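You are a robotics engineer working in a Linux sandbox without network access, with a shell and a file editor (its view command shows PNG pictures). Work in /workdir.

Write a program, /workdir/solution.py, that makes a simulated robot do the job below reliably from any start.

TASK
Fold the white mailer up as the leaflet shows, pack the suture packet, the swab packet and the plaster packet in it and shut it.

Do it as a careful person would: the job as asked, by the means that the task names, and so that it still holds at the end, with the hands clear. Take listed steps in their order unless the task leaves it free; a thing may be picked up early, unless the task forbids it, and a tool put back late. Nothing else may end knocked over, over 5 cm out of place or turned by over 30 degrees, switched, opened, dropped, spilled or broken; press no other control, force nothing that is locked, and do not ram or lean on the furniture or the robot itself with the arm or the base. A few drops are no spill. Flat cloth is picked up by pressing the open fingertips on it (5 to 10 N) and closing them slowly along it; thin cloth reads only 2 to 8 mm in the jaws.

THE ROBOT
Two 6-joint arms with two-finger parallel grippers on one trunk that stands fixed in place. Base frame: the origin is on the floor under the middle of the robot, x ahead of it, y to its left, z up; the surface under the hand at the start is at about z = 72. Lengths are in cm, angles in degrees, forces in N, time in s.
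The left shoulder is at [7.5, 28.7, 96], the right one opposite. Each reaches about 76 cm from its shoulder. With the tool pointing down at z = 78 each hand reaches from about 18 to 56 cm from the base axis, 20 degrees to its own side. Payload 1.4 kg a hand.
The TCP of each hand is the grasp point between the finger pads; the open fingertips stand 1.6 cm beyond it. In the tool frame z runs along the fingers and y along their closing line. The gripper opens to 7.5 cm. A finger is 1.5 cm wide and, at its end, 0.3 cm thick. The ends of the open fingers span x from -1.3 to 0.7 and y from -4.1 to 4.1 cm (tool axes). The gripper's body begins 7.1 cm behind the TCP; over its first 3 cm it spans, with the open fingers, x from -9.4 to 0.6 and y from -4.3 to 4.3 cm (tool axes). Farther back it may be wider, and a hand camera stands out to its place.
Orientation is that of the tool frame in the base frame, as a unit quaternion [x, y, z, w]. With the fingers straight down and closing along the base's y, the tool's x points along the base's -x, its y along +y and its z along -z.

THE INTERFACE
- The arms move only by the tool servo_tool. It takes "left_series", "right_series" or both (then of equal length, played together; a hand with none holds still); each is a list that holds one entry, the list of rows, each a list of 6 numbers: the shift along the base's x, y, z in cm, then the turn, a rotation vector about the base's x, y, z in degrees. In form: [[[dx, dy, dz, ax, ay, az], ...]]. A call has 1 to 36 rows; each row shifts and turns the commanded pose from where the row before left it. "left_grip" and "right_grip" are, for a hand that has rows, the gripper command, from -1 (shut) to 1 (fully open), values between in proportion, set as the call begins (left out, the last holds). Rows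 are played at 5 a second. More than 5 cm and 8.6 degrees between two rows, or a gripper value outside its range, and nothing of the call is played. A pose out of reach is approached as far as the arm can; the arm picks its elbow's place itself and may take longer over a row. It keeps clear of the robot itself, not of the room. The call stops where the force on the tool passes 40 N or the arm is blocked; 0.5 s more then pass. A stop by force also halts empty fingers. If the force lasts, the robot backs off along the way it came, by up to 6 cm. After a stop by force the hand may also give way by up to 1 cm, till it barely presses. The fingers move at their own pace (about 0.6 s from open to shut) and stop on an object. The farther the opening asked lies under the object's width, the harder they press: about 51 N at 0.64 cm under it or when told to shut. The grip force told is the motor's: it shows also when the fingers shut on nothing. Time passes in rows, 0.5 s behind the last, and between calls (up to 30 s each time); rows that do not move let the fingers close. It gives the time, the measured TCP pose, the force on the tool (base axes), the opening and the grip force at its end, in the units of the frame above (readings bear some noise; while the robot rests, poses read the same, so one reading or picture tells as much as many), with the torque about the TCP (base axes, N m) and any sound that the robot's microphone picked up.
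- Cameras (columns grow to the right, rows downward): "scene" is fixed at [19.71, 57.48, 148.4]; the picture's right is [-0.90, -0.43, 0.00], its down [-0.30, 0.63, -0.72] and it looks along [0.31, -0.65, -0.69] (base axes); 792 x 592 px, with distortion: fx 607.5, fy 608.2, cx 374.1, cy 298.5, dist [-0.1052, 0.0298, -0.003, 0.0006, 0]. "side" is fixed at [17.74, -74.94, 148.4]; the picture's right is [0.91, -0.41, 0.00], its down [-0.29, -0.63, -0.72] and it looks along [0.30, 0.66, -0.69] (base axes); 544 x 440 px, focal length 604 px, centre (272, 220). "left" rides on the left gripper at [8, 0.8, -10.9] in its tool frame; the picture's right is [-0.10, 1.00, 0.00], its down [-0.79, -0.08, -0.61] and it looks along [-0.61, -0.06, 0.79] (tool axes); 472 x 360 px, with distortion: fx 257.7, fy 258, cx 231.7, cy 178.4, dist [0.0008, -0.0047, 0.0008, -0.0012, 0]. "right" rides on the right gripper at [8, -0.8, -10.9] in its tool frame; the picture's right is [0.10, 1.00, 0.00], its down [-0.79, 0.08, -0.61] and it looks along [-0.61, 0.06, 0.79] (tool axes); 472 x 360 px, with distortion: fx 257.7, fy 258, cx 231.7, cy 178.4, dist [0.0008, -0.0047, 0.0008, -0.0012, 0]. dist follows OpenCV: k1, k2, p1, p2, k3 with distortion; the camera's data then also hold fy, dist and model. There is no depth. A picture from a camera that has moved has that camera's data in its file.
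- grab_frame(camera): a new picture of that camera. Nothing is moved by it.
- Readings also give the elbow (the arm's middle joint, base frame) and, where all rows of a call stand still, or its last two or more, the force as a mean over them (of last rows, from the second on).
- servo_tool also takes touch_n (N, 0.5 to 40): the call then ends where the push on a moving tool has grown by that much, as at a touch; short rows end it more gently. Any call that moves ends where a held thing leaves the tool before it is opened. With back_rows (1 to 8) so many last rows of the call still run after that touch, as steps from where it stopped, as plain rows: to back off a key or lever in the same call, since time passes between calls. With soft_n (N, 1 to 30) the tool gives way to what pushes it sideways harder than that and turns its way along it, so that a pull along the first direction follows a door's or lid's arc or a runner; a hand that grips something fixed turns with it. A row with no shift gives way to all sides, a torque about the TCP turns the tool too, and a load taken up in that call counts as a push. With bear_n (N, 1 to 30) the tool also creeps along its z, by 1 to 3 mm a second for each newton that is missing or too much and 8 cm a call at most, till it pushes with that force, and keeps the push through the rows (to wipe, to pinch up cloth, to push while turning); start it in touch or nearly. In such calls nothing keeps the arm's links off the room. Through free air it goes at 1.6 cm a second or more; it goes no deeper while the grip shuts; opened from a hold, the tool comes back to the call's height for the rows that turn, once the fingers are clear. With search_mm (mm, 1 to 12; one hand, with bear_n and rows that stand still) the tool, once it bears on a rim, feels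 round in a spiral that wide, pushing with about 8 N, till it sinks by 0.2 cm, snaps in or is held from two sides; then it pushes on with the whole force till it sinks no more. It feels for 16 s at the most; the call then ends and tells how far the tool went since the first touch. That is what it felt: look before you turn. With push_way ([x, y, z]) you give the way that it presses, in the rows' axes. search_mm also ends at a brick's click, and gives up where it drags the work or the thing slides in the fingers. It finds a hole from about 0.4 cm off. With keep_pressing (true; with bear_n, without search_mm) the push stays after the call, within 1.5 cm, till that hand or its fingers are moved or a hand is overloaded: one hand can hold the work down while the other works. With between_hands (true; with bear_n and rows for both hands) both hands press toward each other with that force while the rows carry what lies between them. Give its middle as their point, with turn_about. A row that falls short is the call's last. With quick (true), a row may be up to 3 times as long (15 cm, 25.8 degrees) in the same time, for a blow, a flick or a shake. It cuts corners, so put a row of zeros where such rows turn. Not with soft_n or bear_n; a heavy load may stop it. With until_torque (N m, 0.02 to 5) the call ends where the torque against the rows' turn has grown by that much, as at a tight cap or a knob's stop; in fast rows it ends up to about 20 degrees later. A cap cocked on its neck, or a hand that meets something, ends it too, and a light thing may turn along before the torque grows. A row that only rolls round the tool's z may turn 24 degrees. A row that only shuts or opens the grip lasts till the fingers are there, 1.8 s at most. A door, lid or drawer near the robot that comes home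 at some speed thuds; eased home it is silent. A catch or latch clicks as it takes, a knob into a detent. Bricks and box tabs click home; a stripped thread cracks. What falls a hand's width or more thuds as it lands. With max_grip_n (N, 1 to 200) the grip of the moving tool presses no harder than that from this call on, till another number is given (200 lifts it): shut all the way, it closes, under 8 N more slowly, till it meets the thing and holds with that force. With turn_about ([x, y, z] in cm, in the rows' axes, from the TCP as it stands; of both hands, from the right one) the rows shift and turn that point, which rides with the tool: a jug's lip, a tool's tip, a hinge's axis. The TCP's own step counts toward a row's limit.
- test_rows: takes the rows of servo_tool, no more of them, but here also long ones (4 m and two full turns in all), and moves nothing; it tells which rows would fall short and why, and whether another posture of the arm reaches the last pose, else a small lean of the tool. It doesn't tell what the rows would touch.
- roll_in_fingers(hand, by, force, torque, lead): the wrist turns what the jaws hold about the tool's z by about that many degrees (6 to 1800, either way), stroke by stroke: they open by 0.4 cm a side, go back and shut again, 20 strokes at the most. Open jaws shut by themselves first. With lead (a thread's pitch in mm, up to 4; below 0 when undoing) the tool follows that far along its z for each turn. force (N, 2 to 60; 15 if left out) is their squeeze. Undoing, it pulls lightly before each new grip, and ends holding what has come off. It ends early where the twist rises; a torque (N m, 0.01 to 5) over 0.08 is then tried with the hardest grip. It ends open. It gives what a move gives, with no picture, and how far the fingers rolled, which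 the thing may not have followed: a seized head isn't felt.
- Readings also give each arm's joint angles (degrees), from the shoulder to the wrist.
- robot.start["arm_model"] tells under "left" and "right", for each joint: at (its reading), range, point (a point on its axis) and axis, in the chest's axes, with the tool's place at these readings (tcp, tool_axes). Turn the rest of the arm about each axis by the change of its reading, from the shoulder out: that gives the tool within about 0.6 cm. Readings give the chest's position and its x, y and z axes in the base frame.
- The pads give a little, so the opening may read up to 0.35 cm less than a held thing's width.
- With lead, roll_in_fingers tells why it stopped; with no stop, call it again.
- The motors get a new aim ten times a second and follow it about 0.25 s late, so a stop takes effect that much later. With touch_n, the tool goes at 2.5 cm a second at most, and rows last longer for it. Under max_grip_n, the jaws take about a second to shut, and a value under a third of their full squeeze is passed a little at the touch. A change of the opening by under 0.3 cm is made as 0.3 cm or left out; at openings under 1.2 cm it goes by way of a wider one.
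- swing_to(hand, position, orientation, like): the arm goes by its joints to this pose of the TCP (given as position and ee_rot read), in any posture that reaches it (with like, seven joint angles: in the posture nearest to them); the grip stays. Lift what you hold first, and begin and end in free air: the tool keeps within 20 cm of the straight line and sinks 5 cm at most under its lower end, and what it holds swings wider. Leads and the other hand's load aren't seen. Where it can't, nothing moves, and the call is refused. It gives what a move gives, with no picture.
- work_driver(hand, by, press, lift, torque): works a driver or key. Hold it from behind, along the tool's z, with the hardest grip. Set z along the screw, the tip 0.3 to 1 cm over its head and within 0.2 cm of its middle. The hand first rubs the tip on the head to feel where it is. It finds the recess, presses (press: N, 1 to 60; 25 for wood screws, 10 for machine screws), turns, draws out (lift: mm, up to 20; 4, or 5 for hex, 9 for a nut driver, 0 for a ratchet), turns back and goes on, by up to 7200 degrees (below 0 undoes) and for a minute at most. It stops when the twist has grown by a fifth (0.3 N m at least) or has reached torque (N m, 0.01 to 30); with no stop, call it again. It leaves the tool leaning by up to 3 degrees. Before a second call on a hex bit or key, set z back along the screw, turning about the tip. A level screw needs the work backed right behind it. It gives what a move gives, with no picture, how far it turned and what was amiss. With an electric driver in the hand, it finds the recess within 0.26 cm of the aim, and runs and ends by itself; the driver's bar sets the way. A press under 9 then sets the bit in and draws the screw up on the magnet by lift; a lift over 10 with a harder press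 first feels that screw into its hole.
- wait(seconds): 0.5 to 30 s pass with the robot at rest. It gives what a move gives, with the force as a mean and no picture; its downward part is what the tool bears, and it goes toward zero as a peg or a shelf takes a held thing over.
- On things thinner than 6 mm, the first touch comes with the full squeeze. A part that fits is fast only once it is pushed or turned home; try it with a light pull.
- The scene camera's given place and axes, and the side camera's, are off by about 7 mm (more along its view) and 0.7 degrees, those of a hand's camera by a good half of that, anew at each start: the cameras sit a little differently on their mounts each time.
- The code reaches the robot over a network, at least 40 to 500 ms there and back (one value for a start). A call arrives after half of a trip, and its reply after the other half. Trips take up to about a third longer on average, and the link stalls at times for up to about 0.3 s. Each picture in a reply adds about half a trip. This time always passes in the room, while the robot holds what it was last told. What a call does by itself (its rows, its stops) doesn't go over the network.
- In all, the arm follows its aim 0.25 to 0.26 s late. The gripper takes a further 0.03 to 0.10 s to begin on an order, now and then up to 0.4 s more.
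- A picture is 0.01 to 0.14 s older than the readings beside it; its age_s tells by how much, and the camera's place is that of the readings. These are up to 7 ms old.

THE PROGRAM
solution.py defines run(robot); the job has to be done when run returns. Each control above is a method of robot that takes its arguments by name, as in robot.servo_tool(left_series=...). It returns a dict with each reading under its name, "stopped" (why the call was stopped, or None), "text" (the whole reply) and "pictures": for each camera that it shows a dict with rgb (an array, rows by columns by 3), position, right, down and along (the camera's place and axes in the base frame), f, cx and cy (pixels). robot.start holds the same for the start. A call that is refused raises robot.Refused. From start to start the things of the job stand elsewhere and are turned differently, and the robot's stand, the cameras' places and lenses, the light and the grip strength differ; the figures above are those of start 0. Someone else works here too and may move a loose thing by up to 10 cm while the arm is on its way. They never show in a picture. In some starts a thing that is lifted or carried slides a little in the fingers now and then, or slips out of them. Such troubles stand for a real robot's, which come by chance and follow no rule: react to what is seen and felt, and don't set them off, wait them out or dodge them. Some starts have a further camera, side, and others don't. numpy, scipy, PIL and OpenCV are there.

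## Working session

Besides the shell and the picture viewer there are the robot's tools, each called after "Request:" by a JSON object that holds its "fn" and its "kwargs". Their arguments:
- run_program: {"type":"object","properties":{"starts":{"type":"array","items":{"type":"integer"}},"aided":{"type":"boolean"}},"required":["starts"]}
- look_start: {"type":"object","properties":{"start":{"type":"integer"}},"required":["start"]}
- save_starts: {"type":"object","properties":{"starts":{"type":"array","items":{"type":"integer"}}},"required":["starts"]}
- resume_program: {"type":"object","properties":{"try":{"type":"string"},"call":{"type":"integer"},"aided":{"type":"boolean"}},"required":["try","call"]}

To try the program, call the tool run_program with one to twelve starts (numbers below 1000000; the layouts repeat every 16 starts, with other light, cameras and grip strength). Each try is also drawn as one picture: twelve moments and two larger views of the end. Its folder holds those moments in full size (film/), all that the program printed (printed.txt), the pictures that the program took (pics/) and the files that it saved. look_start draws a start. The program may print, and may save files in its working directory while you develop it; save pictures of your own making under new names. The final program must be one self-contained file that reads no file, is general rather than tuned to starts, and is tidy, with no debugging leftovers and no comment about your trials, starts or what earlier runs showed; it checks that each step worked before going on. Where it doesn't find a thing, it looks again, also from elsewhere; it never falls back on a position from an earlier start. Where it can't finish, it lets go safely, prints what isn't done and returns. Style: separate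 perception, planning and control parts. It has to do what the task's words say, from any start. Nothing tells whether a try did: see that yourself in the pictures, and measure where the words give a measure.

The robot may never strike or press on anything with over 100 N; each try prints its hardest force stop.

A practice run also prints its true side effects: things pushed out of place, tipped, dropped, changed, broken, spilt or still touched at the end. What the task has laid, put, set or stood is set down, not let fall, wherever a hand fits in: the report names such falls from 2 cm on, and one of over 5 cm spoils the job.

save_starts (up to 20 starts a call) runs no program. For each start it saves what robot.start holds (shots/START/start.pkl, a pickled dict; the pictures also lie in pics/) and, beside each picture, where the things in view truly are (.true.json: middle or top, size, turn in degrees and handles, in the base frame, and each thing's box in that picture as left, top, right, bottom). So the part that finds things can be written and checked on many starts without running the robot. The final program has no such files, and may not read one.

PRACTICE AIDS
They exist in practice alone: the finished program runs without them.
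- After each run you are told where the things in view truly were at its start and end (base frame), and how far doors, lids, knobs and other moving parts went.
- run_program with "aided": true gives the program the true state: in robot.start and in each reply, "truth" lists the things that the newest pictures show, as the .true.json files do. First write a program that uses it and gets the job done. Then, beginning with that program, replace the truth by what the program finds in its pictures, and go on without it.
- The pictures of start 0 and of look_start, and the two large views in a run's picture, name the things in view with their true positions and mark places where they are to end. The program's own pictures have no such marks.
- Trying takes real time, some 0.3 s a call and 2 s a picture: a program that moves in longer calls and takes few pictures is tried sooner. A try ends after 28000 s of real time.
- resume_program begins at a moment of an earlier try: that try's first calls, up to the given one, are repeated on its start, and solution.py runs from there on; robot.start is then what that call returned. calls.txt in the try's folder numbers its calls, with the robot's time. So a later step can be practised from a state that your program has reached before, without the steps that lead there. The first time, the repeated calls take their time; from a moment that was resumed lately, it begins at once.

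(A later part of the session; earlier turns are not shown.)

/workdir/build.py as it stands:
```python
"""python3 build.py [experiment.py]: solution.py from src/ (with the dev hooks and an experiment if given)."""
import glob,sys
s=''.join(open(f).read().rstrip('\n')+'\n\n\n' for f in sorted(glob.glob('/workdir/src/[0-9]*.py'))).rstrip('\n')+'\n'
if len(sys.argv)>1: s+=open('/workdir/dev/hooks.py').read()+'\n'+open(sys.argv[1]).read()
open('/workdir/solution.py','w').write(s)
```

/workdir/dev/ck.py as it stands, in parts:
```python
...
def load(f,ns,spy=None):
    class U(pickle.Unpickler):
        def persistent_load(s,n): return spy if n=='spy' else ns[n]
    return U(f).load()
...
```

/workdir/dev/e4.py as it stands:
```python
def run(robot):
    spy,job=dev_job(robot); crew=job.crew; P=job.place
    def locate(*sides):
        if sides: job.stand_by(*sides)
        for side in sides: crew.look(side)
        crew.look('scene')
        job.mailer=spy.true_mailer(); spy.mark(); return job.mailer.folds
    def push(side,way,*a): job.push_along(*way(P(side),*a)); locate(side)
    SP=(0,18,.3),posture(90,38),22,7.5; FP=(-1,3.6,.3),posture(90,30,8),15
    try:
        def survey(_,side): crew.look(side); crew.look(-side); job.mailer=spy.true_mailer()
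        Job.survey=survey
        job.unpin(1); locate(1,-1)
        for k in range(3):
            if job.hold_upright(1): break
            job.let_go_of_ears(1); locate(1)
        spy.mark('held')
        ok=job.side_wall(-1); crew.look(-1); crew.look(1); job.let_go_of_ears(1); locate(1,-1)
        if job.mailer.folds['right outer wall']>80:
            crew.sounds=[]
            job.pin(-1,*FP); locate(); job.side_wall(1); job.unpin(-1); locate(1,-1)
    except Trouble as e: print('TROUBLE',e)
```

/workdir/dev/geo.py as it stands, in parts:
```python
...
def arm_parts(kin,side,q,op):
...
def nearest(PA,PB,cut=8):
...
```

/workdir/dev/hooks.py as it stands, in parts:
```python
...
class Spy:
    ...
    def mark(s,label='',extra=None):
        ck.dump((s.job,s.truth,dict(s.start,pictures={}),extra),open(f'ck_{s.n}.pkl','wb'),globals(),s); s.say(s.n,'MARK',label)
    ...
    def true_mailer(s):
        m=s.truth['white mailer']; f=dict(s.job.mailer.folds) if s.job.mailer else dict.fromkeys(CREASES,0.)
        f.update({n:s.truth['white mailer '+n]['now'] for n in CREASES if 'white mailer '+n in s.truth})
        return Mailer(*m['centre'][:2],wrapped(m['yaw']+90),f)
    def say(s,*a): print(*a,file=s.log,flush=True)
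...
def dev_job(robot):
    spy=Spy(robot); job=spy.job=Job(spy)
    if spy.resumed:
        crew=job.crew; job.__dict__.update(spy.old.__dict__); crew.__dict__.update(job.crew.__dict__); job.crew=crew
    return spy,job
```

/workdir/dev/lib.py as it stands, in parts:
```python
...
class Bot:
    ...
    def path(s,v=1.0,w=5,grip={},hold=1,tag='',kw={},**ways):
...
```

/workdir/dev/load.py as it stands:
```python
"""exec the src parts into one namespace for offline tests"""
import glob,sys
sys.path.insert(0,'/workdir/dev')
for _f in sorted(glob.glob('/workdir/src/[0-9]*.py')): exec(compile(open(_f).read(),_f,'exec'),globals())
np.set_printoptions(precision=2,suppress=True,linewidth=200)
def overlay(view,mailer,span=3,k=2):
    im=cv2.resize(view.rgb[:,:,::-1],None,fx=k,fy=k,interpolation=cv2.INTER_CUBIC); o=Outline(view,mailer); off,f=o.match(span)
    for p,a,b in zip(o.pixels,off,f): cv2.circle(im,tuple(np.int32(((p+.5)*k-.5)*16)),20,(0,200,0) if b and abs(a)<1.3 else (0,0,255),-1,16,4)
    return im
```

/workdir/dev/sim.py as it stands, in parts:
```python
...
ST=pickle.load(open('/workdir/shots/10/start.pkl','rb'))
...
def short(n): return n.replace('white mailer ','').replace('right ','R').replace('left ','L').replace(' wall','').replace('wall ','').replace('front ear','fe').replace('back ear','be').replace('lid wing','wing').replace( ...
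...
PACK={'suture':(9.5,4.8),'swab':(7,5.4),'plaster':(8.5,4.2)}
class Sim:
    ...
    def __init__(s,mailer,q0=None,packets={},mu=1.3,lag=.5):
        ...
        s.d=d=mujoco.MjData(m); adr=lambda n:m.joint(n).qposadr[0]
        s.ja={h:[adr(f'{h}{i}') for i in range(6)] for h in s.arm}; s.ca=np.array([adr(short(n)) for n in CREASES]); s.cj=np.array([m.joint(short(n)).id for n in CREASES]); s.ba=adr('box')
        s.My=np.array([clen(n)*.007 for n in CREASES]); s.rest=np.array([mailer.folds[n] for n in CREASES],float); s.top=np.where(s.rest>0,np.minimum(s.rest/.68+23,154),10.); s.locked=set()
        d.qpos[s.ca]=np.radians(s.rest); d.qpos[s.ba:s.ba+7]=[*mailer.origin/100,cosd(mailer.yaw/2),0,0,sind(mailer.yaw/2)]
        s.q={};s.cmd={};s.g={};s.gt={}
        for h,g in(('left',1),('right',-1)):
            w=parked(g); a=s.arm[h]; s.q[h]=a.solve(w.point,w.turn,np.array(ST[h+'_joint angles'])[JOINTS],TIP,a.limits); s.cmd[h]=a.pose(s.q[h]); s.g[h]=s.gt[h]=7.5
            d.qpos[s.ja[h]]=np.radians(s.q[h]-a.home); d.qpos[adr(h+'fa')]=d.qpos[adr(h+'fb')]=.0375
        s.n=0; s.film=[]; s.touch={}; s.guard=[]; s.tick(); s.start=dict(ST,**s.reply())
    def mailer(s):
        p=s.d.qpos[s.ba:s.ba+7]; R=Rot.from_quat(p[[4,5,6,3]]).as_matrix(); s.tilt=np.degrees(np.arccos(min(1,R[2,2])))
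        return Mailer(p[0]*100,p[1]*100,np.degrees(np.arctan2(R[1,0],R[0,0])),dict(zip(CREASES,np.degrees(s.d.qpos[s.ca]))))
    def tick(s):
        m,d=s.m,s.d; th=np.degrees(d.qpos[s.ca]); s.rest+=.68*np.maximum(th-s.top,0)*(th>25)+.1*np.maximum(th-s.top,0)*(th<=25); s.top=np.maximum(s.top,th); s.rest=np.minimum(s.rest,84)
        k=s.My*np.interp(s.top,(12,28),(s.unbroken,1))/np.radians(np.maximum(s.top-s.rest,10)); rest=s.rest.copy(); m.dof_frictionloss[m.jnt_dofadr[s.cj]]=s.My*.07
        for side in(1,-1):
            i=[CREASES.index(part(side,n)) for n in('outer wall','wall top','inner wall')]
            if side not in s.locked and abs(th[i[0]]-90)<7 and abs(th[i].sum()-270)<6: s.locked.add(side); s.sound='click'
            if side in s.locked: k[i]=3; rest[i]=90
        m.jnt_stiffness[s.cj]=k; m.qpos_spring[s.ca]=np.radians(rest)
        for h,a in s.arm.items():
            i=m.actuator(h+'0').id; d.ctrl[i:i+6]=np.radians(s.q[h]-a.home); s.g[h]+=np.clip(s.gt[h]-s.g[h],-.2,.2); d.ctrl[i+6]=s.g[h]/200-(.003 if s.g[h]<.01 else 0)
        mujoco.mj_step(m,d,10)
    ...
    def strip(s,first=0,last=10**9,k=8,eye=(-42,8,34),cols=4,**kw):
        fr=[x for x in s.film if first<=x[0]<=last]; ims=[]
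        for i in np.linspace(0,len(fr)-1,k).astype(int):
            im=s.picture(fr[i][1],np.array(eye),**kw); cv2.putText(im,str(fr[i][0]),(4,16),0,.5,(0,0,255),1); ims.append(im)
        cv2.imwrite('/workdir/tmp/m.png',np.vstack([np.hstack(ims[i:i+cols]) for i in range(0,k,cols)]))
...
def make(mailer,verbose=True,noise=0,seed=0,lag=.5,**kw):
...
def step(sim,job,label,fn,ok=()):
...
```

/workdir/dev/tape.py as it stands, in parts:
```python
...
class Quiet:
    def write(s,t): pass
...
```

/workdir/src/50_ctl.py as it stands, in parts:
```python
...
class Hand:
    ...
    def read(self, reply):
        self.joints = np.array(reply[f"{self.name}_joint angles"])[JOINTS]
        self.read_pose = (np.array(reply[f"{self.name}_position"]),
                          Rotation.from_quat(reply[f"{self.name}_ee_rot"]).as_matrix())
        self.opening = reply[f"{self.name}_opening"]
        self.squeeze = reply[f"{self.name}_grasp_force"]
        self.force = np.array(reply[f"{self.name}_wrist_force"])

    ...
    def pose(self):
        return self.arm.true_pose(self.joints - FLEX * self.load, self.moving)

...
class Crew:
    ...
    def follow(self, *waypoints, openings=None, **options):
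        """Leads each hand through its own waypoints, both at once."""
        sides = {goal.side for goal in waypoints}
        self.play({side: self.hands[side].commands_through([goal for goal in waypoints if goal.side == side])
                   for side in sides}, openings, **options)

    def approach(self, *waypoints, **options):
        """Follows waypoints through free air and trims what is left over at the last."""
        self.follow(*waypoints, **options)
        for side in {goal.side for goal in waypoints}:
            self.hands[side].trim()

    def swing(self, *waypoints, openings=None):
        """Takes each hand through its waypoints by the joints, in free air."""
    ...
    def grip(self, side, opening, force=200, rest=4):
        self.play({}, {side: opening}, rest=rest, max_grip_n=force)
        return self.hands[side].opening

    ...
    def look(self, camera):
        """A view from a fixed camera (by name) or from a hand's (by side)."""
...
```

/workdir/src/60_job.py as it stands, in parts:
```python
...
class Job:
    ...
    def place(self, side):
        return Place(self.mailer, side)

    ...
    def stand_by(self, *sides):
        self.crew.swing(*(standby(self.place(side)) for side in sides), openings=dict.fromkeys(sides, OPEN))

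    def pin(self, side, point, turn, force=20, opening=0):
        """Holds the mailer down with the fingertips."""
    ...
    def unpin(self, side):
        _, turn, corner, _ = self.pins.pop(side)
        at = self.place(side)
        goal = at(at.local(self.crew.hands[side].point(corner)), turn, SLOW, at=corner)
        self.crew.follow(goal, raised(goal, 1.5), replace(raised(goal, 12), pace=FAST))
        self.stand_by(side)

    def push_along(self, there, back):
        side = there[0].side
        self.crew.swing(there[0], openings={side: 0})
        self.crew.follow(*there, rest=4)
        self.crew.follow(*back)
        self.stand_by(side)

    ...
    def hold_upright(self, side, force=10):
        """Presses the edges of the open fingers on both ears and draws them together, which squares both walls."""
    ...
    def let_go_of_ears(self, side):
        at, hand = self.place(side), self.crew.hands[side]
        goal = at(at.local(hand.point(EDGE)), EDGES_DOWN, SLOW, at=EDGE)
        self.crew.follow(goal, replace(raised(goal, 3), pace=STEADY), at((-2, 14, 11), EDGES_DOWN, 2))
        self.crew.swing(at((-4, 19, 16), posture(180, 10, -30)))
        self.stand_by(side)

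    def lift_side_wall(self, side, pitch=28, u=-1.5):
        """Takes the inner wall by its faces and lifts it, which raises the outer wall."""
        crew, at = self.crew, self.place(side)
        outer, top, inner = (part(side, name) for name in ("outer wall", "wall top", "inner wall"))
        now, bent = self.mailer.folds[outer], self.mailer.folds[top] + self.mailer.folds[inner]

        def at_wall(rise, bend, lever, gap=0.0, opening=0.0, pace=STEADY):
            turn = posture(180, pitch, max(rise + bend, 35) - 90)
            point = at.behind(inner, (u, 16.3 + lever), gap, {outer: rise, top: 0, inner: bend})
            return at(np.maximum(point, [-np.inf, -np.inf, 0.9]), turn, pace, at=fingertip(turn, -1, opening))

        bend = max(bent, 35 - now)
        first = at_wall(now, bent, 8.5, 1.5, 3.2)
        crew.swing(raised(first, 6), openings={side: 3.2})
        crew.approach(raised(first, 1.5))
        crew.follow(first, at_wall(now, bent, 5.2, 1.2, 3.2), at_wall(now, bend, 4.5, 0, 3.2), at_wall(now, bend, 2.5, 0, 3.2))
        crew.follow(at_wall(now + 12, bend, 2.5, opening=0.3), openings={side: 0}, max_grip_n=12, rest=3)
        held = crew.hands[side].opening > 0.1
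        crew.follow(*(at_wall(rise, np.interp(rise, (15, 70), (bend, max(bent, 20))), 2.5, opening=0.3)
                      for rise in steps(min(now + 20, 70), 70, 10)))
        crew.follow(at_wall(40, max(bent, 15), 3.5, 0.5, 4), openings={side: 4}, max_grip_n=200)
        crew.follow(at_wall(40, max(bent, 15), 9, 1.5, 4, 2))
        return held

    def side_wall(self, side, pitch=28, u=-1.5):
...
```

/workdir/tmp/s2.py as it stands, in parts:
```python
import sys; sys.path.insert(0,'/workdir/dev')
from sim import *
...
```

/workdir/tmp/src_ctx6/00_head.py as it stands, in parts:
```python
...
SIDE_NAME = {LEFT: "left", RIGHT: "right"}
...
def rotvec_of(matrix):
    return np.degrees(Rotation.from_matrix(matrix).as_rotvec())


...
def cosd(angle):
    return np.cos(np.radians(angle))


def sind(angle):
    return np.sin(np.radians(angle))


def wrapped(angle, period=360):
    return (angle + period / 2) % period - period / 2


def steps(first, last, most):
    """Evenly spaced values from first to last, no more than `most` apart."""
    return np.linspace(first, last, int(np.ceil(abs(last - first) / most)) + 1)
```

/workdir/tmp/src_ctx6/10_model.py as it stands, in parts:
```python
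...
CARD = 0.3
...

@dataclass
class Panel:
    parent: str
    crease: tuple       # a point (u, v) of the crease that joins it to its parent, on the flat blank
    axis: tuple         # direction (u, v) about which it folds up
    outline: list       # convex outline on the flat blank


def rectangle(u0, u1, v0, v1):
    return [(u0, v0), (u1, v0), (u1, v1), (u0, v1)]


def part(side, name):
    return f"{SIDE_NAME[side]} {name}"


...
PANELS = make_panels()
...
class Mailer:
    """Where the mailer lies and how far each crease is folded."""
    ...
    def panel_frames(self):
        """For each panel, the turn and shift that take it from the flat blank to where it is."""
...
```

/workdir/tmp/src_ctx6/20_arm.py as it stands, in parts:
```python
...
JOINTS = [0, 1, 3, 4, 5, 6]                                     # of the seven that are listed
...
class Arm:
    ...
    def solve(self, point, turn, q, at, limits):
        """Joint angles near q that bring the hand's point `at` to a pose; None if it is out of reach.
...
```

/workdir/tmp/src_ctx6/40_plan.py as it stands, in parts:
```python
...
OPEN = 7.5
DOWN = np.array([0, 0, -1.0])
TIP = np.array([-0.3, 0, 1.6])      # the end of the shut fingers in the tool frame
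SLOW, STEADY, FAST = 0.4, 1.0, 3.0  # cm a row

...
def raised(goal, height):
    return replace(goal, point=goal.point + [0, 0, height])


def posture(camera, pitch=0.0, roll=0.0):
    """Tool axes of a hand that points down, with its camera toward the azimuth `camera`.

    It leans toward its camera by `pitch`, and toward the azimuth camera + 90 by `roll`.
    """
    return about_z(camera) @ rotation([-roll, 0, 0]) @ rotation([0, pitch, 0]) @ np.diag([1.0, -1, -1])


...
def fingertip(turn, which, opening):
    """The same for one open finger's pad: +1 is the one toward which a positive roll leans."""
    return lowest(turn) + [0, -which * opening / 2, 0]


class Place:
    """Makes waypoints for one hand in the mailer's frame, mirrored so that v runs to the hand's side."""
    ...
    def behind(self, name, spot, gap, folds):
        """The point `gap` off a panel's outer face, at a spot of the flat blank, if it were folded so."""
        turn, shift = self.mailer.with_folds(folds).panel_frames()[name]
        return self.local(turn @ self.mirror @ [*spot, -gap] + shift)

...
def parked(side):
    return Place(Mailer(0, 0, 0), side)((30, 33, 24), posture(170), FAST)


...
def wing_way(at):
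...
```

```bash
cd /workdir && python3 - <<'E'
s=open('src/60_job.py').read()
s=s.replace('''        crew.follow(*(at_wall(rise, np.interp(rise, (15, 70), (bend, max(bent, 20))), 2.5, opening=0.3)
                      for rise in steps(min(now + 20, 70), 70, 10)))''','''        most = np.clip(105 - bent, 50, 72)
        crew.follow(*(at_wall(rise, np.interp(rise, (15, most), (bend, max(bent, 20))), 2.5, opening=0.3)
                      for rise in steps(min(now + 20, most), most, 10)))''')
s+='''
    def take_packet(self, side, packet, yaw, pitch):
        """Takes a packet across its width, with the hand's camera toward the end that `yaw` turns v to."""
        crew = self.crew
        goal = Place(Mailer(packet.x, packet.y, yaw), side)((0, 0.5, 1.2), posture(90, pitch), at=PADS)
        crew.swing(raised(goal, 9), openings={side: OPEN})
        crew.approach(raised(goal, 3))
        crew.follow(goal)
        crew.grip(side, 0, 10)
        crew.follow(raised(goal, 3), replace(raised(goal, 9), pace=2))
        return abs(crew.hands[side].opening - packet.width) < 0.8

    def put_in(self, side, packet, level):
        crew, at = self.crew, self.place(side)
        turn = posture(90, 30, 5)
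        goal = at((-0.3, 1.2, 1.6 + level * 1.6), turn, at=PADS)
        crew.swing(at((-3, 20, 11), turn, at=PADS))
        crew.approach(at((-1, 1.2, 10), turn, 2, at=PADS))
        crew.follow(goal)
        crew.grip(side, packet.width + 1.2, rest=2)
        crew.follow(at((-1, 1.2, 10), turn, at=PADS), at((-3, 16, 14), turn, FAST, at=PADS))

    def on_tuck_flap(self, side, fold, gap=0.0, force=0, pace=STEADY):
        """Waypoint of fingers that hold the tuck flap from above, if it were folded so."""
        at, folds = self.place(side), self.mailer.folds
        point = at.behind("tuck flap", (23.3 + gap, 2), -CARD / 2, {"tuck flap": fold})
        return at(point, posture(90, 15, folds["back wall"] + folds["lid"] + fold - 90), pace, force * DOWN)

    def hold_lid(self, side):
        crew, now = self.crew, self.mailer.folds["tuck flap"]
        above = self.on_tuck_flap(side, now, 6.5)
        crew.swing(self.place(side)((0, 16, 26), posture(90, 15)), above, openings={side: 5})
        crew.approach(above)
        crew.follow(self.on_tuck_flap(side, now))
        crew.grip(side, 0, 40)
        crew.follow(self.on_tuck_flap(side, now, force=8))
        return crew.hands[side].opening > 0.1

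    def let_go_of_lid(self, side, fold):
        crew = self.crew
        crew.follow(self.on_tuck_flap(side, fold))
        crew.grip(side, 4, rest=2)
        crew.follow(self.on_tuck_flap(side, fold, 7, pace=2))
        crew.swing(self.place(side)((0, 16, 26), posture(90, 15)))
        self.stand_by(side)

    def bend_tuck_flap(self, side):
        now = self.mailer.folds["tuck flap"]
        self.crew.follow(*(self.on_tuck_flap(side, fold, force=np.interp(fold, (30, 60), (8, 3))) for fold in steps(now, 80, 10)),
                         *(self.on_tuck_flap(side, fold, force=2) for fold in (70, 60, 50)))
        self.let_go_of_lid(side, 45)

    def shut_lid(self, side):
        crew, at = self.crew, self.place(side)
        back = self.mailer.folds["back wall"] - 90

        def astride(lid, tuck, lever=3.2, force=0, lean=None):
            folds = {"lid": lid - back, "tuck flap": tuck}
            upper, lower = at.behind("lid", (22.2 - lever, 1), 0, folds), at.behind("tuck flap", (22.2 + lever, 1), 0, folds)
            turn = posture(90, 10, lid + tuck / 2 - 90 if lean is None else lean)
            return at((upper + lower) / 2, turn, 0.7, force * DOWN), np.linalg.norm(upper - lower)

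        now = back + self.mailer.folds["lid"]
        first, _ = astride(now, 140, 3.5, lean=now)
        first = replace(first, point=first.point + at.axes @ [-0.2, 0, 0])
        crew.swing(at((0, 16, 26), posture(90, 15)), raised(first, 9), openings={side: 4.2})
        crew.approach(raised(first, 8))
        crew.follow(first)
        crew.follow(astride(now + 3, 152, 3.5, lean=now - 5)[0], openings={side: 0}, max_grip_n=12, rest=3)
        crew.follow(*(astride(lid, 152, 3.5, np.interp(lid, (25, 45), (8, 2)))[0] for lid in steps(now + 3, max(now + 5, 42), 8)))
        for lid, tuck in ((48, 138), (54, 131), (60, 124), (65, 116), (70, 106)):
            goal, opening = astride(lid, tuck, np.interp(lid, (50, 70), (3.4, 2.6)))
            crew.follow(goal, openings={side: opening}, max_grip_n=200)

        def pressing(lid, opening, lean, gap=0.0, force=0):
            turn = posture(90, 10, lean)
            point = at.behind("lid", (20.4, 1), gap, {"lid": lid - back})
            return at(point, turn, 0.6, force * DOWN, fingertip(turn, -1, opening))

        crew.follow(pressing(74, 6, 15), openings={side: 6})
        crew.follow(pressing(80, 6, 5), pressing(90, 6, -5), pressing(90, 6, -5, force=15), rest=3)
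        crew.follow(pressing(90, 6, -5), pressing(90, 6, -5, 3), replace(pressing(90, 6, 0, 10), pace=2))
        self.stand_by(side)
'''
open('src/60_job.py','w').write(s)
s=open('src/40_plan.py').read()
s=s.replace("SLOW, STEADY","PADS = np.array([-0.5, 0, 0.8])     # where they hold a packet\nSLOW, STEADY")
open('src/40_plan.py','w').write(s)
s=open('src/10_model.py').read()
s+='''

@dataclass
class Packet:
    name: str
    length: float
    width: float
    x: float = 0.0
    y: float = 0.0
    yaw: float = 0.0    # of its length
'''
open('src/10_model.py','w').write(s)
s=open('dev/sim.py').read()
s=s.replace("        s.n=0; s.film","""        for side in(1,-1):
            if mailer.folds[part(side,'wall top')]==90: s.locked.add(side)
        s.n=0; s.film""")
open('dev/sim.py','w').write(s)
E
cat > tmp/s3.py <<'E'
import sys; sys.path.insert(0,'/workdir/dev')
from sim import *
P={'plaster':(42.7,-40.2,-45),'suture':(37.5,37.2,17),'swab':(50,28.5,-123)}
sim,job=make(Mailer(41,0,0,folds(front=88,back=88,fe=90,be=90,inn=90,top=90,out=90)),verbose=False,noise=.15,seed=0,packets=P)
sim.avoid=('lid','tuck','Lwing','Rwing')
for level,(n,(x,y,yaw)) in enumerate(P.items()):
    side=1 if y>0 else -1; p=Packet(n,*PACK[n],x,y,yaw); w=wrapped(yaw-90-side*45,180)+side*45
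    step(sim,job,'take',lambda:print(job.take_packet(side,p,w,30)))
    step(sim,job,'put',lambda:(job.put_in(side,p,level),job.stand_by(side))); print(sim.d.body(n).xpos*100)
sim.strip(1,99,k=12,eye=(-42,8,34))
E
time python3 tmp/s3.py
```

```text
True
take [1-5] t10 box 41.0 0.0 0 | r>plaster:13@5
put [6-11] t28 box 40.9 -0.0 -1 | r>plaster:51@9 G:j5-tuck=0.0@8
[40.41 -1.07 73.1 ]
True
take [12-16] t39 box 40.9 -0.0 -1 | l>suture:7@15
put [17-22] t55 box 40.9 -0.0 -1 | l>suture:29@20 G:j5-tuck=0.2@19
[40.57  0.92 74.7 ]
  TROUBLE the left hand can't reach [50. 29. 82.]
take [23-22] t55 box 40.9 -0.0 -1 |
put [23-28] t67 box 40.9 -0.0 -1 | G:fa3-lid=1.8@27 G:j5-tuck=0.4@25
[50.  28.5 72.8]
real	0m13.352s
user	0m12.958s
sys	0m0.212s
```

```bash
cd /workdir && cat > tmp/s4.py <<'E'
import sys; sys.path.insert(0,'/workdir/dev')
from sim import *
import itertools
M=Mailer(41,0,0,folds(front=88,back=88,fe=90,be=90,inn=90,top=90,out=90)); at=Place(M,1); arm=Arm(ST,1); fr=M.panel_frames()
B={short(n):np.array([[*a,z] for a in PANELS[n].outline for z in(0,.3)])@fr[n][0].T+fr[n][1] for n in PANELS if short(n) in('lid','tuck','Lwing','Rwing','front','back','Lin','Ltop','Lout','Rin')}
w=parked(1); q0=arm.solve(w.point,w.turn,np.array(ST['left_joint angles'])[JOINTS],TIP,arm.limits)
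for level,width in enumerate((4.2,4.8,5.4)):
    R=[]
    for pitch,roll,u,v,cam in itertools.product((25,30,35),(3,6,9),(-.3,.3),(1.5,3),(90,)):
        g=at((u,v,1.6+level*1.6),posture(cam,pitch,roll),at=PADS); q=arm.solve(g.point,g.turn,q0,g.at,arm.limits)
        A={k:x for k,x in geo.arm_parts(geo.KIN['left'],'left',q,width+.8).items() if k not in('upper','elbow','fore')}
        a=geo.nearest({k:x for k,x in A.items() if k[0]=='f'},B,3); b=geo.nearest({k:x for k,x in A.items() if k[0]!='f'},B,3)
        R.append((round(min(a[0],b[0]),2),pitch,roll,u,v,f'{a[0]:.1f}{a[1:]} {b[0]:.1f}{b[1:]}'))
    for r in sorted(R)[::-1][:5]: print(level,*r)
    print(*sorted(r for r in R if r[4]<2)[-1])
E
time python3 tmp/s4.py
```

```text
0 0.0 35 9 0.3 3 0.1('fb3', 'front') 0.0('j5', 'tuck')
0 0.0 35 9 0.3 1.5 0.1('fb3', 'front') 0.0('j5', 'tuck')
0 0.0 35 9 -0.3 3 0.0('fb2', 'front') 0.0('j5', 'tuck')
0 0.0 35 9 -0.3 1.5 0.0('fb2', 'front') 0.2('j5', 'tuck')
0 0.0 35 6 0.3 3 0.3('fb3', 'Lin') 0.0('j5', 'tuck')
0.0 35 9 0.3 1.5 0.1('fb3', 'front') 0.0('j5', 'tuck')
1 0.0 35 9 0.3 3 0.1('fb2', 'front') 0.0('j5', 'tuck')
1 0.0 35 9 0.3 1.5 0.1('fb2', 'front') 0.0('j5', 'tuck')
1 0.0 35 9 -0.3 3 0.0('fb2', 'front') 0.1('j5', 'tuck')
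1 0.0 35 9 -0.3 1.5 0.0('fb2', 'front') 0.2('j5', 'tuck')
1 0.0 35 6 0.3 3 0.4('fb2', 'front') 0.0('j5', 'tuck')
0.0 35 9 0.3 1.5 0.1('fb2', 'front') 0.0('j5', 'tuck')
2 0.47 25 9 0.3 1.5 0.7('fa3', 'lid') 0.5('j5', 'tuck')
2 0.43 30 9 0.3 1.5 0.7('fa3', 'lid') 0.4('j5', 'tuck')
2 0.34 25 9 0.3 3 0.7('fa3', 'lid') 0.3('j5', 'tuck')
2 0.34 25 9 -0.3 3 0.3('fb1', 'front') 0.8('j5', 'tuck')
2 0.34 25 9 -0.3 1.5 0.3('fb1', 'front') 1.0('j5', 'tuck')
0.47 25 9 0.3 1.5 0.7('fa3', 'lid') 0.5('j5', 'tuck')
real	0m2.645s
user	0m2.726s
sys	0m0.128s
```

```bash
cd /workdir && cat > tmp/s4.py <<'E'
import sys; sys.path.insert(0,'/workdir/dev')
from sim import *
import itertools
M=Mailer(41,0,0,folds(front=88,back=88,fe=90,be=90,inn=90,top=90,out=90)); at=Place(M,1); arm=Arm(ST,1); fr=M.panel_frames()
B={short(n):np.array([[*a,z] for a in PANELS[n].outline for z in(0,.3)])@fr[n][0].T+fr[n][1] for n in PANELS if short(n) in('lid','tuck','Lwing','Rwing','front','back','Lin','Ltop','Lout','Rin')}
w=parked(1); q0=arm.solve(w.point,w.turn,np.array(ST['left_joint angles'])[JOINTS],TIP,arm.limits)
rng=np.random.default_rng(0)
def score(x,level,L,W):
    cam,pitch,roll,u,v=x
    g=at((u,v,1.7+level*1.6),posture(cam,pitch,roll),at=PADS); q=arm.solve(g.point,g.turn,q0,g.at,arm.limits)
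    if q is None: return -9,''
    A={k:x for k,x in geo.arm_parts(geo.KIN['left'],'left',q,W+.7).items() if k not in('upper','elbow','fore')}
    a=geo.nearest({k:x for k,x in A.items() if k[0]=='f'},B,3); b=geo.nearest({k:x for k,x in A.items() if k[0]!='f'},B,3)
    e=L/2*abs(cosd(cam))+W/2*abs(sind(cam)); c=min(5.1-e-u,4.6-e+u)
    return min(a[0],b[0],c)+.01*(a[0]+b[0]),f'{a[0]:.1f}{a[1:]} {b[0]:.1f}{b[1:]} {c:.1f}'
lo,hi=np.array([60,0,-10,-1.5,-4]),np.array([185,50,18,1.5,4])
for level,L,W in((0,8.5,4.2),(0,7,5.4),(0,9.5,4.8),(1,9.5,4.8),(1,8.5,4.2),(1,7,5.4),(2,7,5.4),(2,9.5,4.8)):
    X=rng.uniform(lo,hi,(250,5)); S=[score(x,level,L,W)[0] for x in X]; out=[]
    for x in X[np.argsort(S)[-2:]]:
        s=score(x,level,L,W)
        for i in range(150):
            y=np.clip(x+(hi-lo)*.07*rng.normal(size=5),lo,hi); t=score(y,level,L,W)
            if t[0]>s[0]: x,s=y,t
        print(level,L,np.round(x,1),s[1])
E
time python3 tmp/s4.py
```

```text
0 8.5 [89.7 17.3 15.1  1.5  0.6] 0.7('fb2', 'front') 0.7('j5', 'tuck') 1.5
0 8.5 [178.8  31.6  12.6   0.2   3.2] 0.5('fb3', 'front') 0.6('plate', 'front') 0.6
0 7 [179.3  32.5  -6.4   0.4   0.6] 1.0('fa3', 'front') 1.1('plate', 'front') 1.2
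0 7 [184.2  34.6  10.8   0.5   3.4] 0.9('fb3', 'lid') 0.9('plate', 'front') 0.9
0 9.5 [81.4  0.  10.  -1.5  2.8] 0.0('fb2', 'front') 2.5('plate', 'front') 0.0
0 9.5 [79.2  0.   3.9 -1.2 -3.6] 0.0('fb2', 'front') 2.8('plate', 'front') 0.2
1 9.5 [91.4 11.3 15.7  1.4  1.7] 0.8('fb2', 'front') 1.0('j5', 'tuck') 1.2
1 9.5 [94.7 32.7 13.7  1.4 -0.4] 0.5('fb3', 'front') 0.8('j5', 'tuck') 0.9
1 8.5 [88.1  5.3 12.6  1.  -1.6] 1.2('fa3', 'lid') 1.2('j5', 'tuck') 1.9
1 8.5 [84.5 13.5 15.6  1.3 -2.1] 1.0('fa3', 'lid') 1.3('j5', 'tuck') 1.3
1 7 [180.   35.   -8.8   0.3  -2.1] 1.3('fa3', 'front') 2.0('plate', 'front') 1.3
1 7 [180.9  34.    8.3   0.3   0.7] 1.4('fb3', 'lid') 2.2('plate', 'front') 1.3
2 7 [180.8  37.7  10.4   0.3  -0.9] 1.9('fb2', 'front') 3.0(None, None) 1.3
2 7 [180.3  34.5  -5.3   0.3   2.3] 1.4('fa2', 'Lin') 2.7('plate', 'lid') 1.3
2 9.5 [94.8 20.1 14.1  1.  -1.8] 1.3('fa3', 'lid') 2.0('j5', 'tuck') 1.4
2 9.5 [88.   6.  15.3  0.8  3.1] 1.4('fa3', 'lid') 1.6('j5', 'tuck') 1.7
real	1m1.317s
user	1m1.015s
sys	0m0.468s
```

```bash
cd /workdir && cat > tmp/s5.py <<'E'
import sys,json,glob; sys.path.insert(0,'/workdir/dev')
from sim import *
for s in range(16):
    T={}
    for f in glob.glob(f'shots/{s}/pics/*.true.json'):
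        t=json.load(open(f)); t=t if isinstance(t,list) else t.get('things',t)
        for x in t: T[x['name']]=x
    st=pickle.load(open(f'shots/{s}/start.pkl','rb')); m=T['white mailer']; out=f"{s:2d} box {m['centre'][0]:.0f},{m['centre'][1]:.0f},{wrapped(m['yaw']+90):.0f} "
    for n in PACK:
        p=T.get(n+' packet')
        if not p: out+=f' | {n} ?'; continue
        x,y,_=p['centre']; side=1 if y>0 else -1; arm=Arm(st,side); w=parked(side); q0=arm.solve(w.point,w.turn,np.array(st[SIDE_NAME[side]+'_joint angles'])[JOINTS],TIP,arm.limits); ok=[]
        for pitch in(13,25,40):
          for yaw in(p['yaw']-90,p['yaw']+90):
            g=Place(Mailer(x,y,yaw),side)((0,0,1.2),posture(90,pitch),at=PADS); q=arm.solve(g.point,g.turn,q0,g.at,arm.limits)
            if q is not None and np.linalg.norm(rotvec_of(arm.pose(q)[1]@g.turn.T))<2: ok.append(pitch)
        out+=f" | {n[:3]} {x:.0f},{y:.0f},{wrapped(p['yaw'],180):.0f} {min(ok) if ok else '--'}"
    print(out)
E
time python3 tmp/s5.py
```

```text
 0 box 44,-10,-6  | sut 37,22,12 13 | swa 52,20,12 13 | pla 55,-39,-78 13
 1 box 39,-19,7  | sut 60,20,-78 13 | swa 59,3,59 -- | pla 53,-45,-49 13
 2 box 34,12,12  | sut 40,44,6 13 | swa 52,39,61 13 | pla 37,-29,-15 13
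 3 box 35,6,-2  | sut 38,37,17 13 | swa 59,28,57 13 | pla 43,-40,-45 13
 4 box 51,-14,-176  | sut 48,28,-39 13 | swa 57,14,33 13 | pla 37,-46,40 13
 5 box 41,8,23  | sut 38,42,-28 13 | swa 54,37,-62 13 | pla 53,-21,42 13
 6 box 45,-14,-63  | sut 40,11,24 13 | swa 54,22,55 13 | pla 38,-48,-45 13
 7 box 38,-6,-20  | sut 31,24,-25 13 | swa 50,28,53 13 | pla 54,-43,-11 13
 8 box 42,-15,16  | sut 34,25,80 13 | swa 53,10,-84 13 | pla 40,-47,67 13
 9 box 39,10,-5  | sut 41,48,11 13 | swa 64,26,40 25 | pla 43,-31,59 13
10 box 39,-7,1  | sut 35,27,-37 13 | swa 56,17,-37 13 | pla 63,-27,-47 25
11 box 44,-12,2  | sut 49,24,33 13 | swa 56,11,-27 13 | pla 57,-42,8 13
12 box 49,-18,106  | sut 40,18,-80 13 | swa 55,22,41 13 | pla 46,-42,36 13
13 box 36,-4,-19  | sut 47,28,-89 13 | swa 32,24,11 13 | pla 48,-36,-27 13
14 box 36,1,125  | sut 54,24,65 13 | swa 41,32,5 13 | pla 33,-44,-75 13
15 box 34,7,0  | sut 26,37,87 13 | swa 53,36,-15 13 | pla 36,-24,-32 13
real	0m3.960s
user	0m3.769s
sys	0m0.132s
```

```bash
cd /workdir && python3 - <<'E'
s=open('src/60_job.py').read()
a=s.index("        turn = posture(90, 30, 5)"); b=s.index("    def on_tuck_flap")
s=s[:a]+'''        turn = posture(90, 13, 14)
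        goal = at((1.2, 0.5, 2.2 + level * 1.6), turn, at=PADS)
        above = at((-1, 0.5, 11), turn, at=PADS)
        crew.swing(at((-3, 20, 12), turn, at=PADS))
        crew.approach(replace(above, pace=2))
        crew.follow(goal)
        crew.grip(side, packet.width + 0.8, rest=2)
        crew.follow(above, at((-3, 16, 14), turn, FAST, at=PADS))

'''+s[b:]
open('src/60_job.py','w').write(s)
E
cat > tmp/s3.py <<'E'
import sys; sys.path.insert(0,'/workdir/dev')
from sim import *
P={'plaster':(42.7,-40.2,-45),'suture':(37.5,37.2,17),'swab':(50,28.5,-123)}
sim,job=make(Mailer(41,0,0,folds(front=88,back=88,fe=90,be=90,inn=90,top=90,out=90)),verbose=False,noise=.15,seed=int(sys.argv[1]),packets=P)
sim.avoid=('lid','tuck','Lwing','Rwing')
for level,(n,(x,y,yaw)) in enumerate(P.items()):
    side=1 if y>0 else -1; p=Packet(n,*PACK[n],x,y,yaw); w=wrapped(yaw-90-side*90,180)+side*90
    step(sim,job,'take',lambda:job.take_packet(side,p,w,13))
    step(sim,job,'put',lambda:(job.put_in(side,p,level),job.stand_by(side))); print(sim.d.body(n).xpos*100)
sim.avoid=()
for side in(1,-1):
    step(sim,job,'hold',lambda:job.hold_lid(-side))
    step(sim,job,'wing',lambda:job.push_along(*wing_way(job.place(side))))
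    if side>0: step(sim,job,'letgo',lambda:job.let_go_of_lid(-side,0))
step(sim,job,'tuck',lambda:job.bend_tuck_flap(1)); n=sim.n; sim.all=True
step(sim,job,'shut',lambda:job.shut_lid(1))
sim.strip(n+2,999,k=12,eye=(-8,48,14),at=(0,0,10))
E
time python3 tmp/s3.py 0
```

```text
take [1-5] t9 box 41.0 -0.0 0 | r>plaster:11@4
put [6-11] t28 box 41.0 0.0 -0 | r>plaster:51@9 G:j5-tuck=1.0@8 G:fb3-lid=1.0@9
[42.22 -0.25 73.1 ]
take [12-16] t37 box 41.0 0.0 -0 | l>suture:11@15
put [17-22] t53 box 41.0 0.0 0 | l>suture:51@20 G:j5-tuck=1.4@19 G:fa3-lid=0.8@20
[42.28  0.2  74.7 ]
take [23-28] t68 box 41.0 0.0 0 | l>swab:10@27
put [29-35] t87 box 41.0 -0.0 0 | l>swab:51@33 G:j5-tuck=1.9@32 G:fa3-lid=0.8@33 G:fa0-lid=2.1@34
[42.24  0.15 76.3 ]
hold [36-40] t98 box 41.0 0.0 -0 | r>tuck:18@40
wing [41-46] t124 box 40.1 -0.5 2 back=85(85..91) Lwing=81(-0..139) | r>tuck:20@41 l>Lwing:26@42
letgo [47-51] t132 box 40.0 -0.5 2 | r>tuck:18@47
hold [52-56] t143 box 39.9 -0.5 2 | l>tuck:15@56
wing [57-62] t168 box 39.5 -0.4 0 Rwing=80(-0..136) | l>tuck:18@59 r>Rwing:4@58
tuck [63-69] t186 box 39.5 -0.4 0 lid=0(-0..6) tuck=39(1..77) | l>tuck:16@63
shut [70-83] t218 box 32.6 -0.5 3 T8 back=90(85..91) lid=3(-1..25) tuck=37(0..71) | floor>plaster:1@82 plaster>suture:1@82 suture>swab:0@82 l>tuck:16@73 Lbe>Ltop:3@82 Rbe>Rtop:3@82 l>lid:20@74 !l.plate>tuck:21@81 Ltop>back:3@77 Lin>back:2@77 Rtop>back:3@77 Rin>back:2@77 Ltop>Lwing:11@79 Rtop>Rwing:11@79
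real	1m0.058s
user	0m59.952s
sys	0m0.225s
```

View /workdir/tmp/m.png

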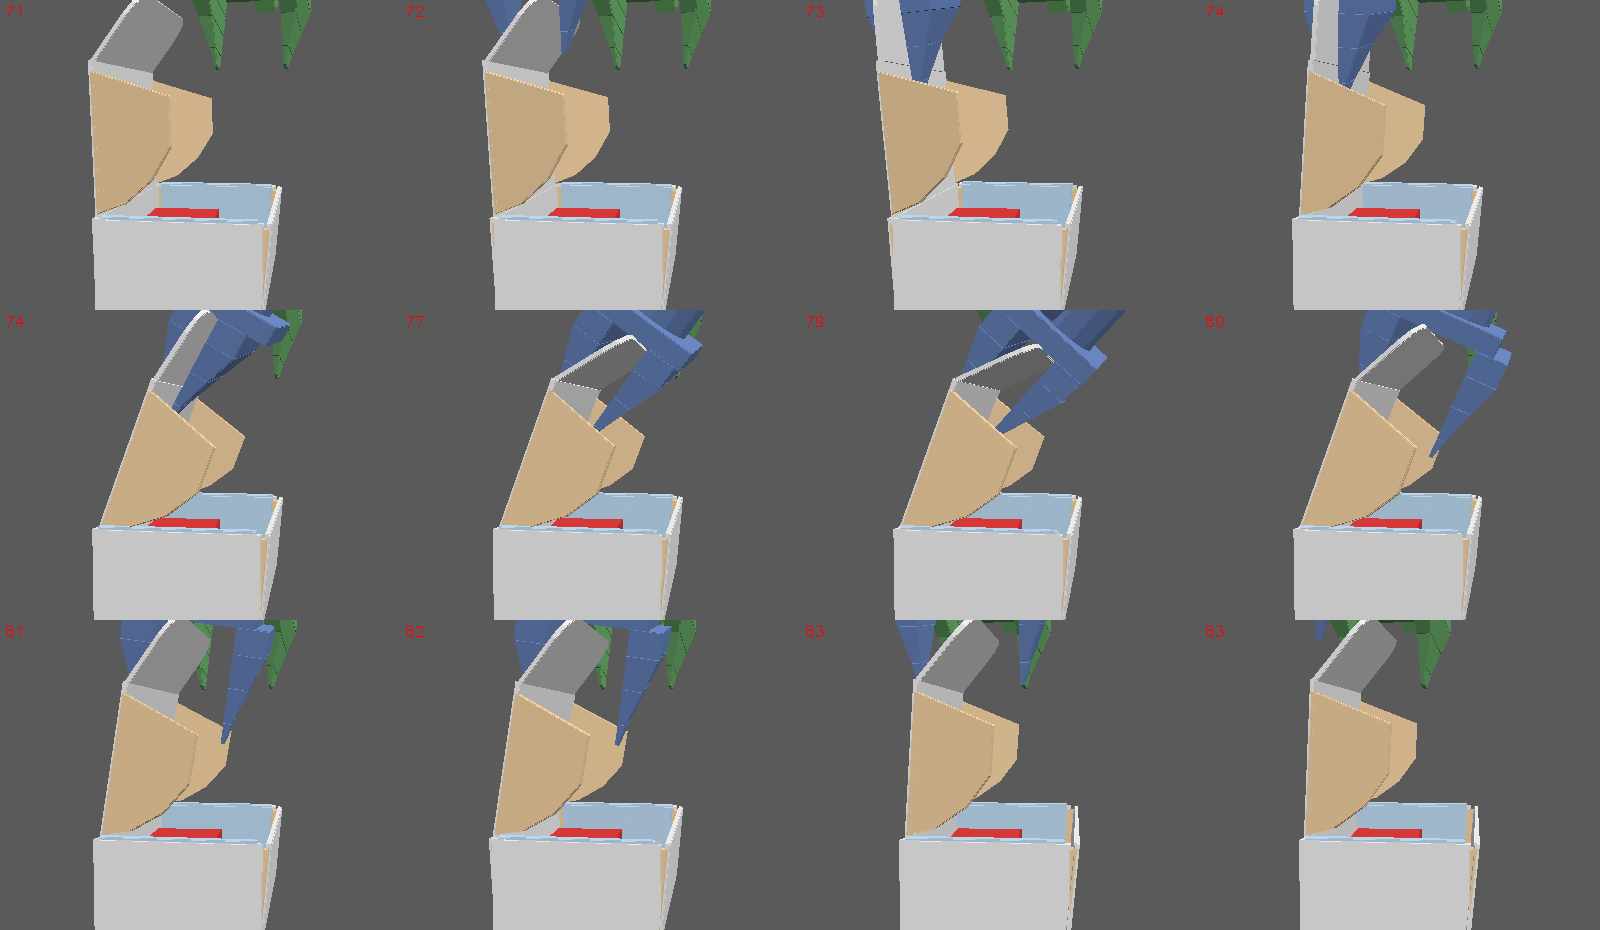

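```bash
cd /workdir && python3 - <<'E'
s=open('src/60_job.py').read()
s=s.replace("crew.grip(side, packet.width + 0.8, rest=2)","crew.grip(side, packet.width + 0.8, 10, rest=2)")
s=s.replace('''        first, _ = astride(now, 140, 3.5, lean=now)
        first = replace(first, point=first.point + at.axes @ [-0.2, 0, 0])
        crew.swing(at((0, 16, 26), posture(90, 15)), raised(first, 9), openings={side: 4.2})
        crew.approach(raised(first, 8))
        crew.follow(first)
''','''        turn, opening = posture(90, 10, now), 0.7 + 3.7 * sind(min(self.mailer.folds["tuck flap"], 70))
        first, above = (at(at.behind("lid", (u, 1), 0.4, {}), turn, 0.8, at=fingertip(turn, -1, opening)) for u in (18.8, 28))
        crew.swing(at((0, 16, 26), posture(90, 15)), above, openings={side: opening})
        crew.approach(above)
        crew.follow(first)
''').replace("for fold in steps(now, 80, 10)),","for fold in steps(now, 92, 10)),").replace("for fold in (70, 60, 50)))\n        self.let_go_of_lid(side, 45)","for fold in (80, 70, 60)))\n        self.let_go_of_lid(side, 52)")
open('src/60_job.py','w').write(s)
E
cat > tmp/s3.py <<'E'
import sys; sys.path.insert(0,'/workdir/dev')
from sim import *
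sim,job=make(Mailer(41,0,0,folds(front=88,back=88,fe=90,be=90,inn=90,top=90,out=90)),verbose=False,noise=.15,seed=int(sys.argv[1]))
for side in(1,):
    step(sim,job,'hold',lambda:job.hold_lid(-side)); sim.watch=('Lwing','lid','tuck','back'); sim.every=2
    step(sim,job,'wing',lambda:job.push_along(*wing_way(job.place(side))))
sim.strip(7,8,k=8,eye=(-8,8,44),at=(3,5,10))
E
time python3 tmp/s3.py 0
```

```text
hold [1-5] t12 box 40.9 -0.0 0 | r>tuck:17@5
     7 40.9 0.2 T0 back=88 lid=-0 tuck=-0 Lwing=4 l.fb1>Lwing:1.7
     7 40.8 0.9 T0 back=90 lid=-2 tuck=-2 Lwing=7 l.fb1>Lwing:2.4
     7 40.6 1.9 T0 back=91 lid=-2 tuck=-2 Lwing=9 l.fb1>Lwing:3.6
     7 40.5 2.7 T0 back=91 lid=-2 tuck=-2 Lwing=10 l.fb1>Lwing:5.6
     7 40.4 2.8 T0 back=91 lid=-2 tuck=-2 Lwing=13 l.fb1>Lwing:8.9
     7 40.3 2.3 T0 back=87 lid=0 tuck=-0 Lwing=53 l.fb0>Lwing:2.2
     8 40.3 2.3 T0 back=87 lid=0 tuck=-0 Lwing=75 l.fb0>Lwing:2.4
     8 40.3 2.2 T0 back=86 lid=1 tuck=0 Lwing=96 l.fb0>Lwing:2.3
     8 40.3 2.2 T0 back=86 lid=1 tuck=0 Lwing=114 l.fb0>Lwing:2.0
     8 40.3 2.2 T0 back=86 lid=1 tuck=1 Lwing=133 l.fb0>Lwing:3.0
     8 40.3 2.1 T0 back=85 lid=1 tuck=1 Lwing=136 l.fb0>Lwing:2.6
     8 40.3 2.1 T0 back=85 lid=1 tuck=1 Lwing=136 l.fb0>Lwing:2.5
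     9 40.3 2.1 T0 back=85 lid=1 tuck=1 Lwing=132 l.fb0>Lwing:2.3
     9 40.3 2.1 T0 back=86 lid=1 tuck=1 Lwing=110 l.fb0>Lwing:0.9
     9 40.3 2.1 T0 back=86 lid=1 tuck=1 Lwing=94 l.fb0>Lwing:0.5
wing [6-11] t36 box 40.3 -0.8 2 Lwing=80(-0..136) | r>tuck:20@7 l>Lwing:9@7
real	0m9.895s
user	0m9.829s
sys	0m0.156s
```

```bash
cd /workdir && cat > dev/e5.py <<'E'
def run(robot):
    spy,job=dev_job(robot); crew=job.crew; P=job.place
    def locate(*sides):
        if sides: job.stand_by(*sides)
        for side in sides: crew.look(side)
        crew.look('scene')
        job.mailer=spy.true_mailer(); spy.mark(); return job.mailer.folds
    def push(side,way,*a): job.push_along(*way(P(side),*a)); locate(side)
    SP=(0,18,.3),posture(90,38),22,7.5; FP=(-1,3.6,.3),posture(90,30,8),15
    try:
        def survey(_,side): crew.look(side); crew.look(-side); job.mailer=spy.true_mailer()
        Job.survey=survey
        job.unpin(1); locate(1,-1)
        for k in range(3):
            if job.hold_upright(1): break
            job.let_go_of_ears(1); locate(1)
        spy.say(spy.n,'lift',job.lift_side_wall(-1)); locate(-1)
        ok=job.side_wall(-1); crew.look(-1); crew.look(1); job.let_go_of_ears(1); locate(1,-1)
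        if job.mailer.folds['right outer wall']<80: return
        job.pin(-1,*FP); locate(); spy.say(spy.n,'lift',job.lift_side_wall(1)); locate(1); job.side_wall(1); job.unpin(-1); locate(1,-1)
        if job.mailer.folds['left outer wall']<80: return
        for level,(n,L,W) in enumerate((('plaster',8.5,4.2),('suture',9.5,4.8),('swab',7,5.4))):
            t=spy.truth[n+' packet']; side=1 if t['centre'][1]>0 else -1
            for k in range(2):
                t=spy.truth[n+' packet']; p=Packet(n,L,W,*t['centre'][:2],t['yaw']); w=wrapped(p.yaw-90-side*90,180)+side*90
                if k==0: crew.swing(Place(Mailer(p.x,p.y,w),side)((0,0,11),posture(90,13))); crew.look(side)
            spy.say(spy.n,'take',job.take_packet(side,p,w,13)); job.put_in(side,p,level); locate(side); spy.say(spy.n,spy.truth[n+' packet'])
        for side in(1,-1):
            locate(1,-1); job.hold_lid(-side); push(side,wing_way)
            if side>0: job.let_go_of_lid(-side,0)
        job.bend_tuck_flap(1); locate(1,-1); job.shut_lid(1); locate(1,-1)
    except Trouble as e: print('TROUBLE',e)
E
python3 build.py dev/e5.py; cat dev/resume.txt
```

```text
039_start3 199
```

Request:
{"fn": "resume_program", "kwargs": {"try": "039_start3", "call": 199, "aided": true}}

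```text
start 3: the program ran to its end; ended at 1025 s after 213 calls; force stops 0; side effects: none; picture: runs/044_start3/film.png
truly, at the start (base frame, cm): white mailer middle [35.3, 5.6, 72.1], turned -92.0 degrees; suture packet middle [37.5, 37.2, 72.8], turned 17.0 degrees; white mailer inside top [35.7, 5.6, 72.3], turned -92.0 degrees; swab packet middle [58.9, 28.5, 72.8], turned -123.0 degrees; plaster packet middle [42.7, -40.2, 72.8], turned -45.0 degrees; suture hank middle [33.8, 58.1, 75.7], turned -90.0 degrees; suture hank middle [33.8, 55.1, 75.7], turned -90.0 degrees; suture hank middle [33.8, 61.1, 75.7], turned -90.0 degrees; suture hank middle [33.8, 52.1, 75.7], turned -90.0 degrees; suture hank middle [33.8, 49.1, 75.7], turned -90.0 degrees; suture hank middle [33.8, 46.1, 75.7], turned -90.0 degrees; hank block middle [33.8, 53.5, 73.4], turned -90.0 degrees; white mailer right front ear middle [26.6, -5.5, 72.1], turned to -0.0 degrees (shut 90.0, open 0.0); domed lid middle [48.3, 55.0, 75.5], turned -90.0 degrees; white mailer right outer wall middle [34.9, -6.9, 72.1], turned to -0.0 degrees (shut 90.0, open 0.0); white mailer right wall top middle [34.8, -10.4, 72.1], turned to 0.0 degrees (shut 90.0, open 0.0)
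truly, at the end (base frame, cm): white mailer middle [33.1, -0.4, 72.1], turned -91.0 degrees; suture packet middle [35.7, -0.4, 74.7], turned -91.0 degrees; white mailer inside top [33.5, -0.4, 72.3], turned -91.0 degrees; swab packet middle [35.4, -0.1, 76.3], turned 89.0 degrees; plaster packet middle [35.5, -0.2, 73.1], turned 90.0 degrees; white mailer left lid wing middle [35.7, 8.6, 83.4], turned to 69.1 degrees (shut 90.0, open 0.0); white mailer right lid wing middle [35.5, -9.4, 83.4], turned to 69.8 degrees (shut 90.0, open 0.0); white mailer left wall top middle [33.2, 8.7, 78.5], turned to 89.1 degrees (shut 90.0, open 0.0); white mailer right wall top middle [33.0, -9.4, 78.5], turned to 88.8 degrees (shut 90.0, open 0.0); white mailer left back ear middle [36.2, 8.6, 75.1], turned to 89.5 degrees (shut 90.0, open 0.0); white mailer left outer wall middle [33.2, 9.0, 75.3], turned to 89.6 degrees (shut 90.0, open 0.0); white mailer right back ear middle [36.0, -9.4, 75.1], turned to 89.5 degrees (shut 90.0, open 0.0); white mailer left inner wall middle [33.2, 8.3, 75.4], turned to 90.3 degrees (shut 90.0, open 0.0); white mailer right outer wall middle [33.0, -9.7, 75.3], turned to 89.6 degrees (shut 90.0, open 0.0); white mailer right inner wall middle [33.0, -9.0, 75.4], turned to 90.6 degrees (shut 90.0, open 0.0); white mailer left front ear middle [30.1, 8.7, 75.2], turned to 89.5 degrees (shut 90.0, open 0.0)
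truly, parts that move: white mailer right front ear turns from 90 (shut) to 0 (open) degrees: -0 at the start, -0 to 90 on the way, 89.5 at the end; white mailer right outer wall turns from 90 (shut) to 0 (open) degrees: -0 at the start, -0 to 90.4 on the way, 89.6 at the end; white mailer right wall top turns from 90 (shut) to 0 (open) degrees: 0 at the start, -1.4 to 98 on the way, 88.8 at the end; white mailer left inner wall turns from 90 (shut) to 0 (open) degrees: 5.5 at the start, 5.5 to 108.2 on the way, 90.3 at the end; white mailer left wall top turns from 90 (shut) to 0 (open) degrees: -5 at the start, -5 to 97 on the way, 89.1 at the end; white mailer left outer wall turns from 90 (shut) to 0 (open) degrees: -0.8 at the start, -0.8 to 90.4 on the way, 89.6 at the end; white mailer left front ear turns from 90 (shut) to 0 (open) degrees: 76 at the start, 76 to 90 on the way, 89.5 at the end; white mailer left back ear turns from 90 (shut) to 0 (open) degrees: 73.9 at the start, 73.9 to 90 on the way, 89.5 at the end
```

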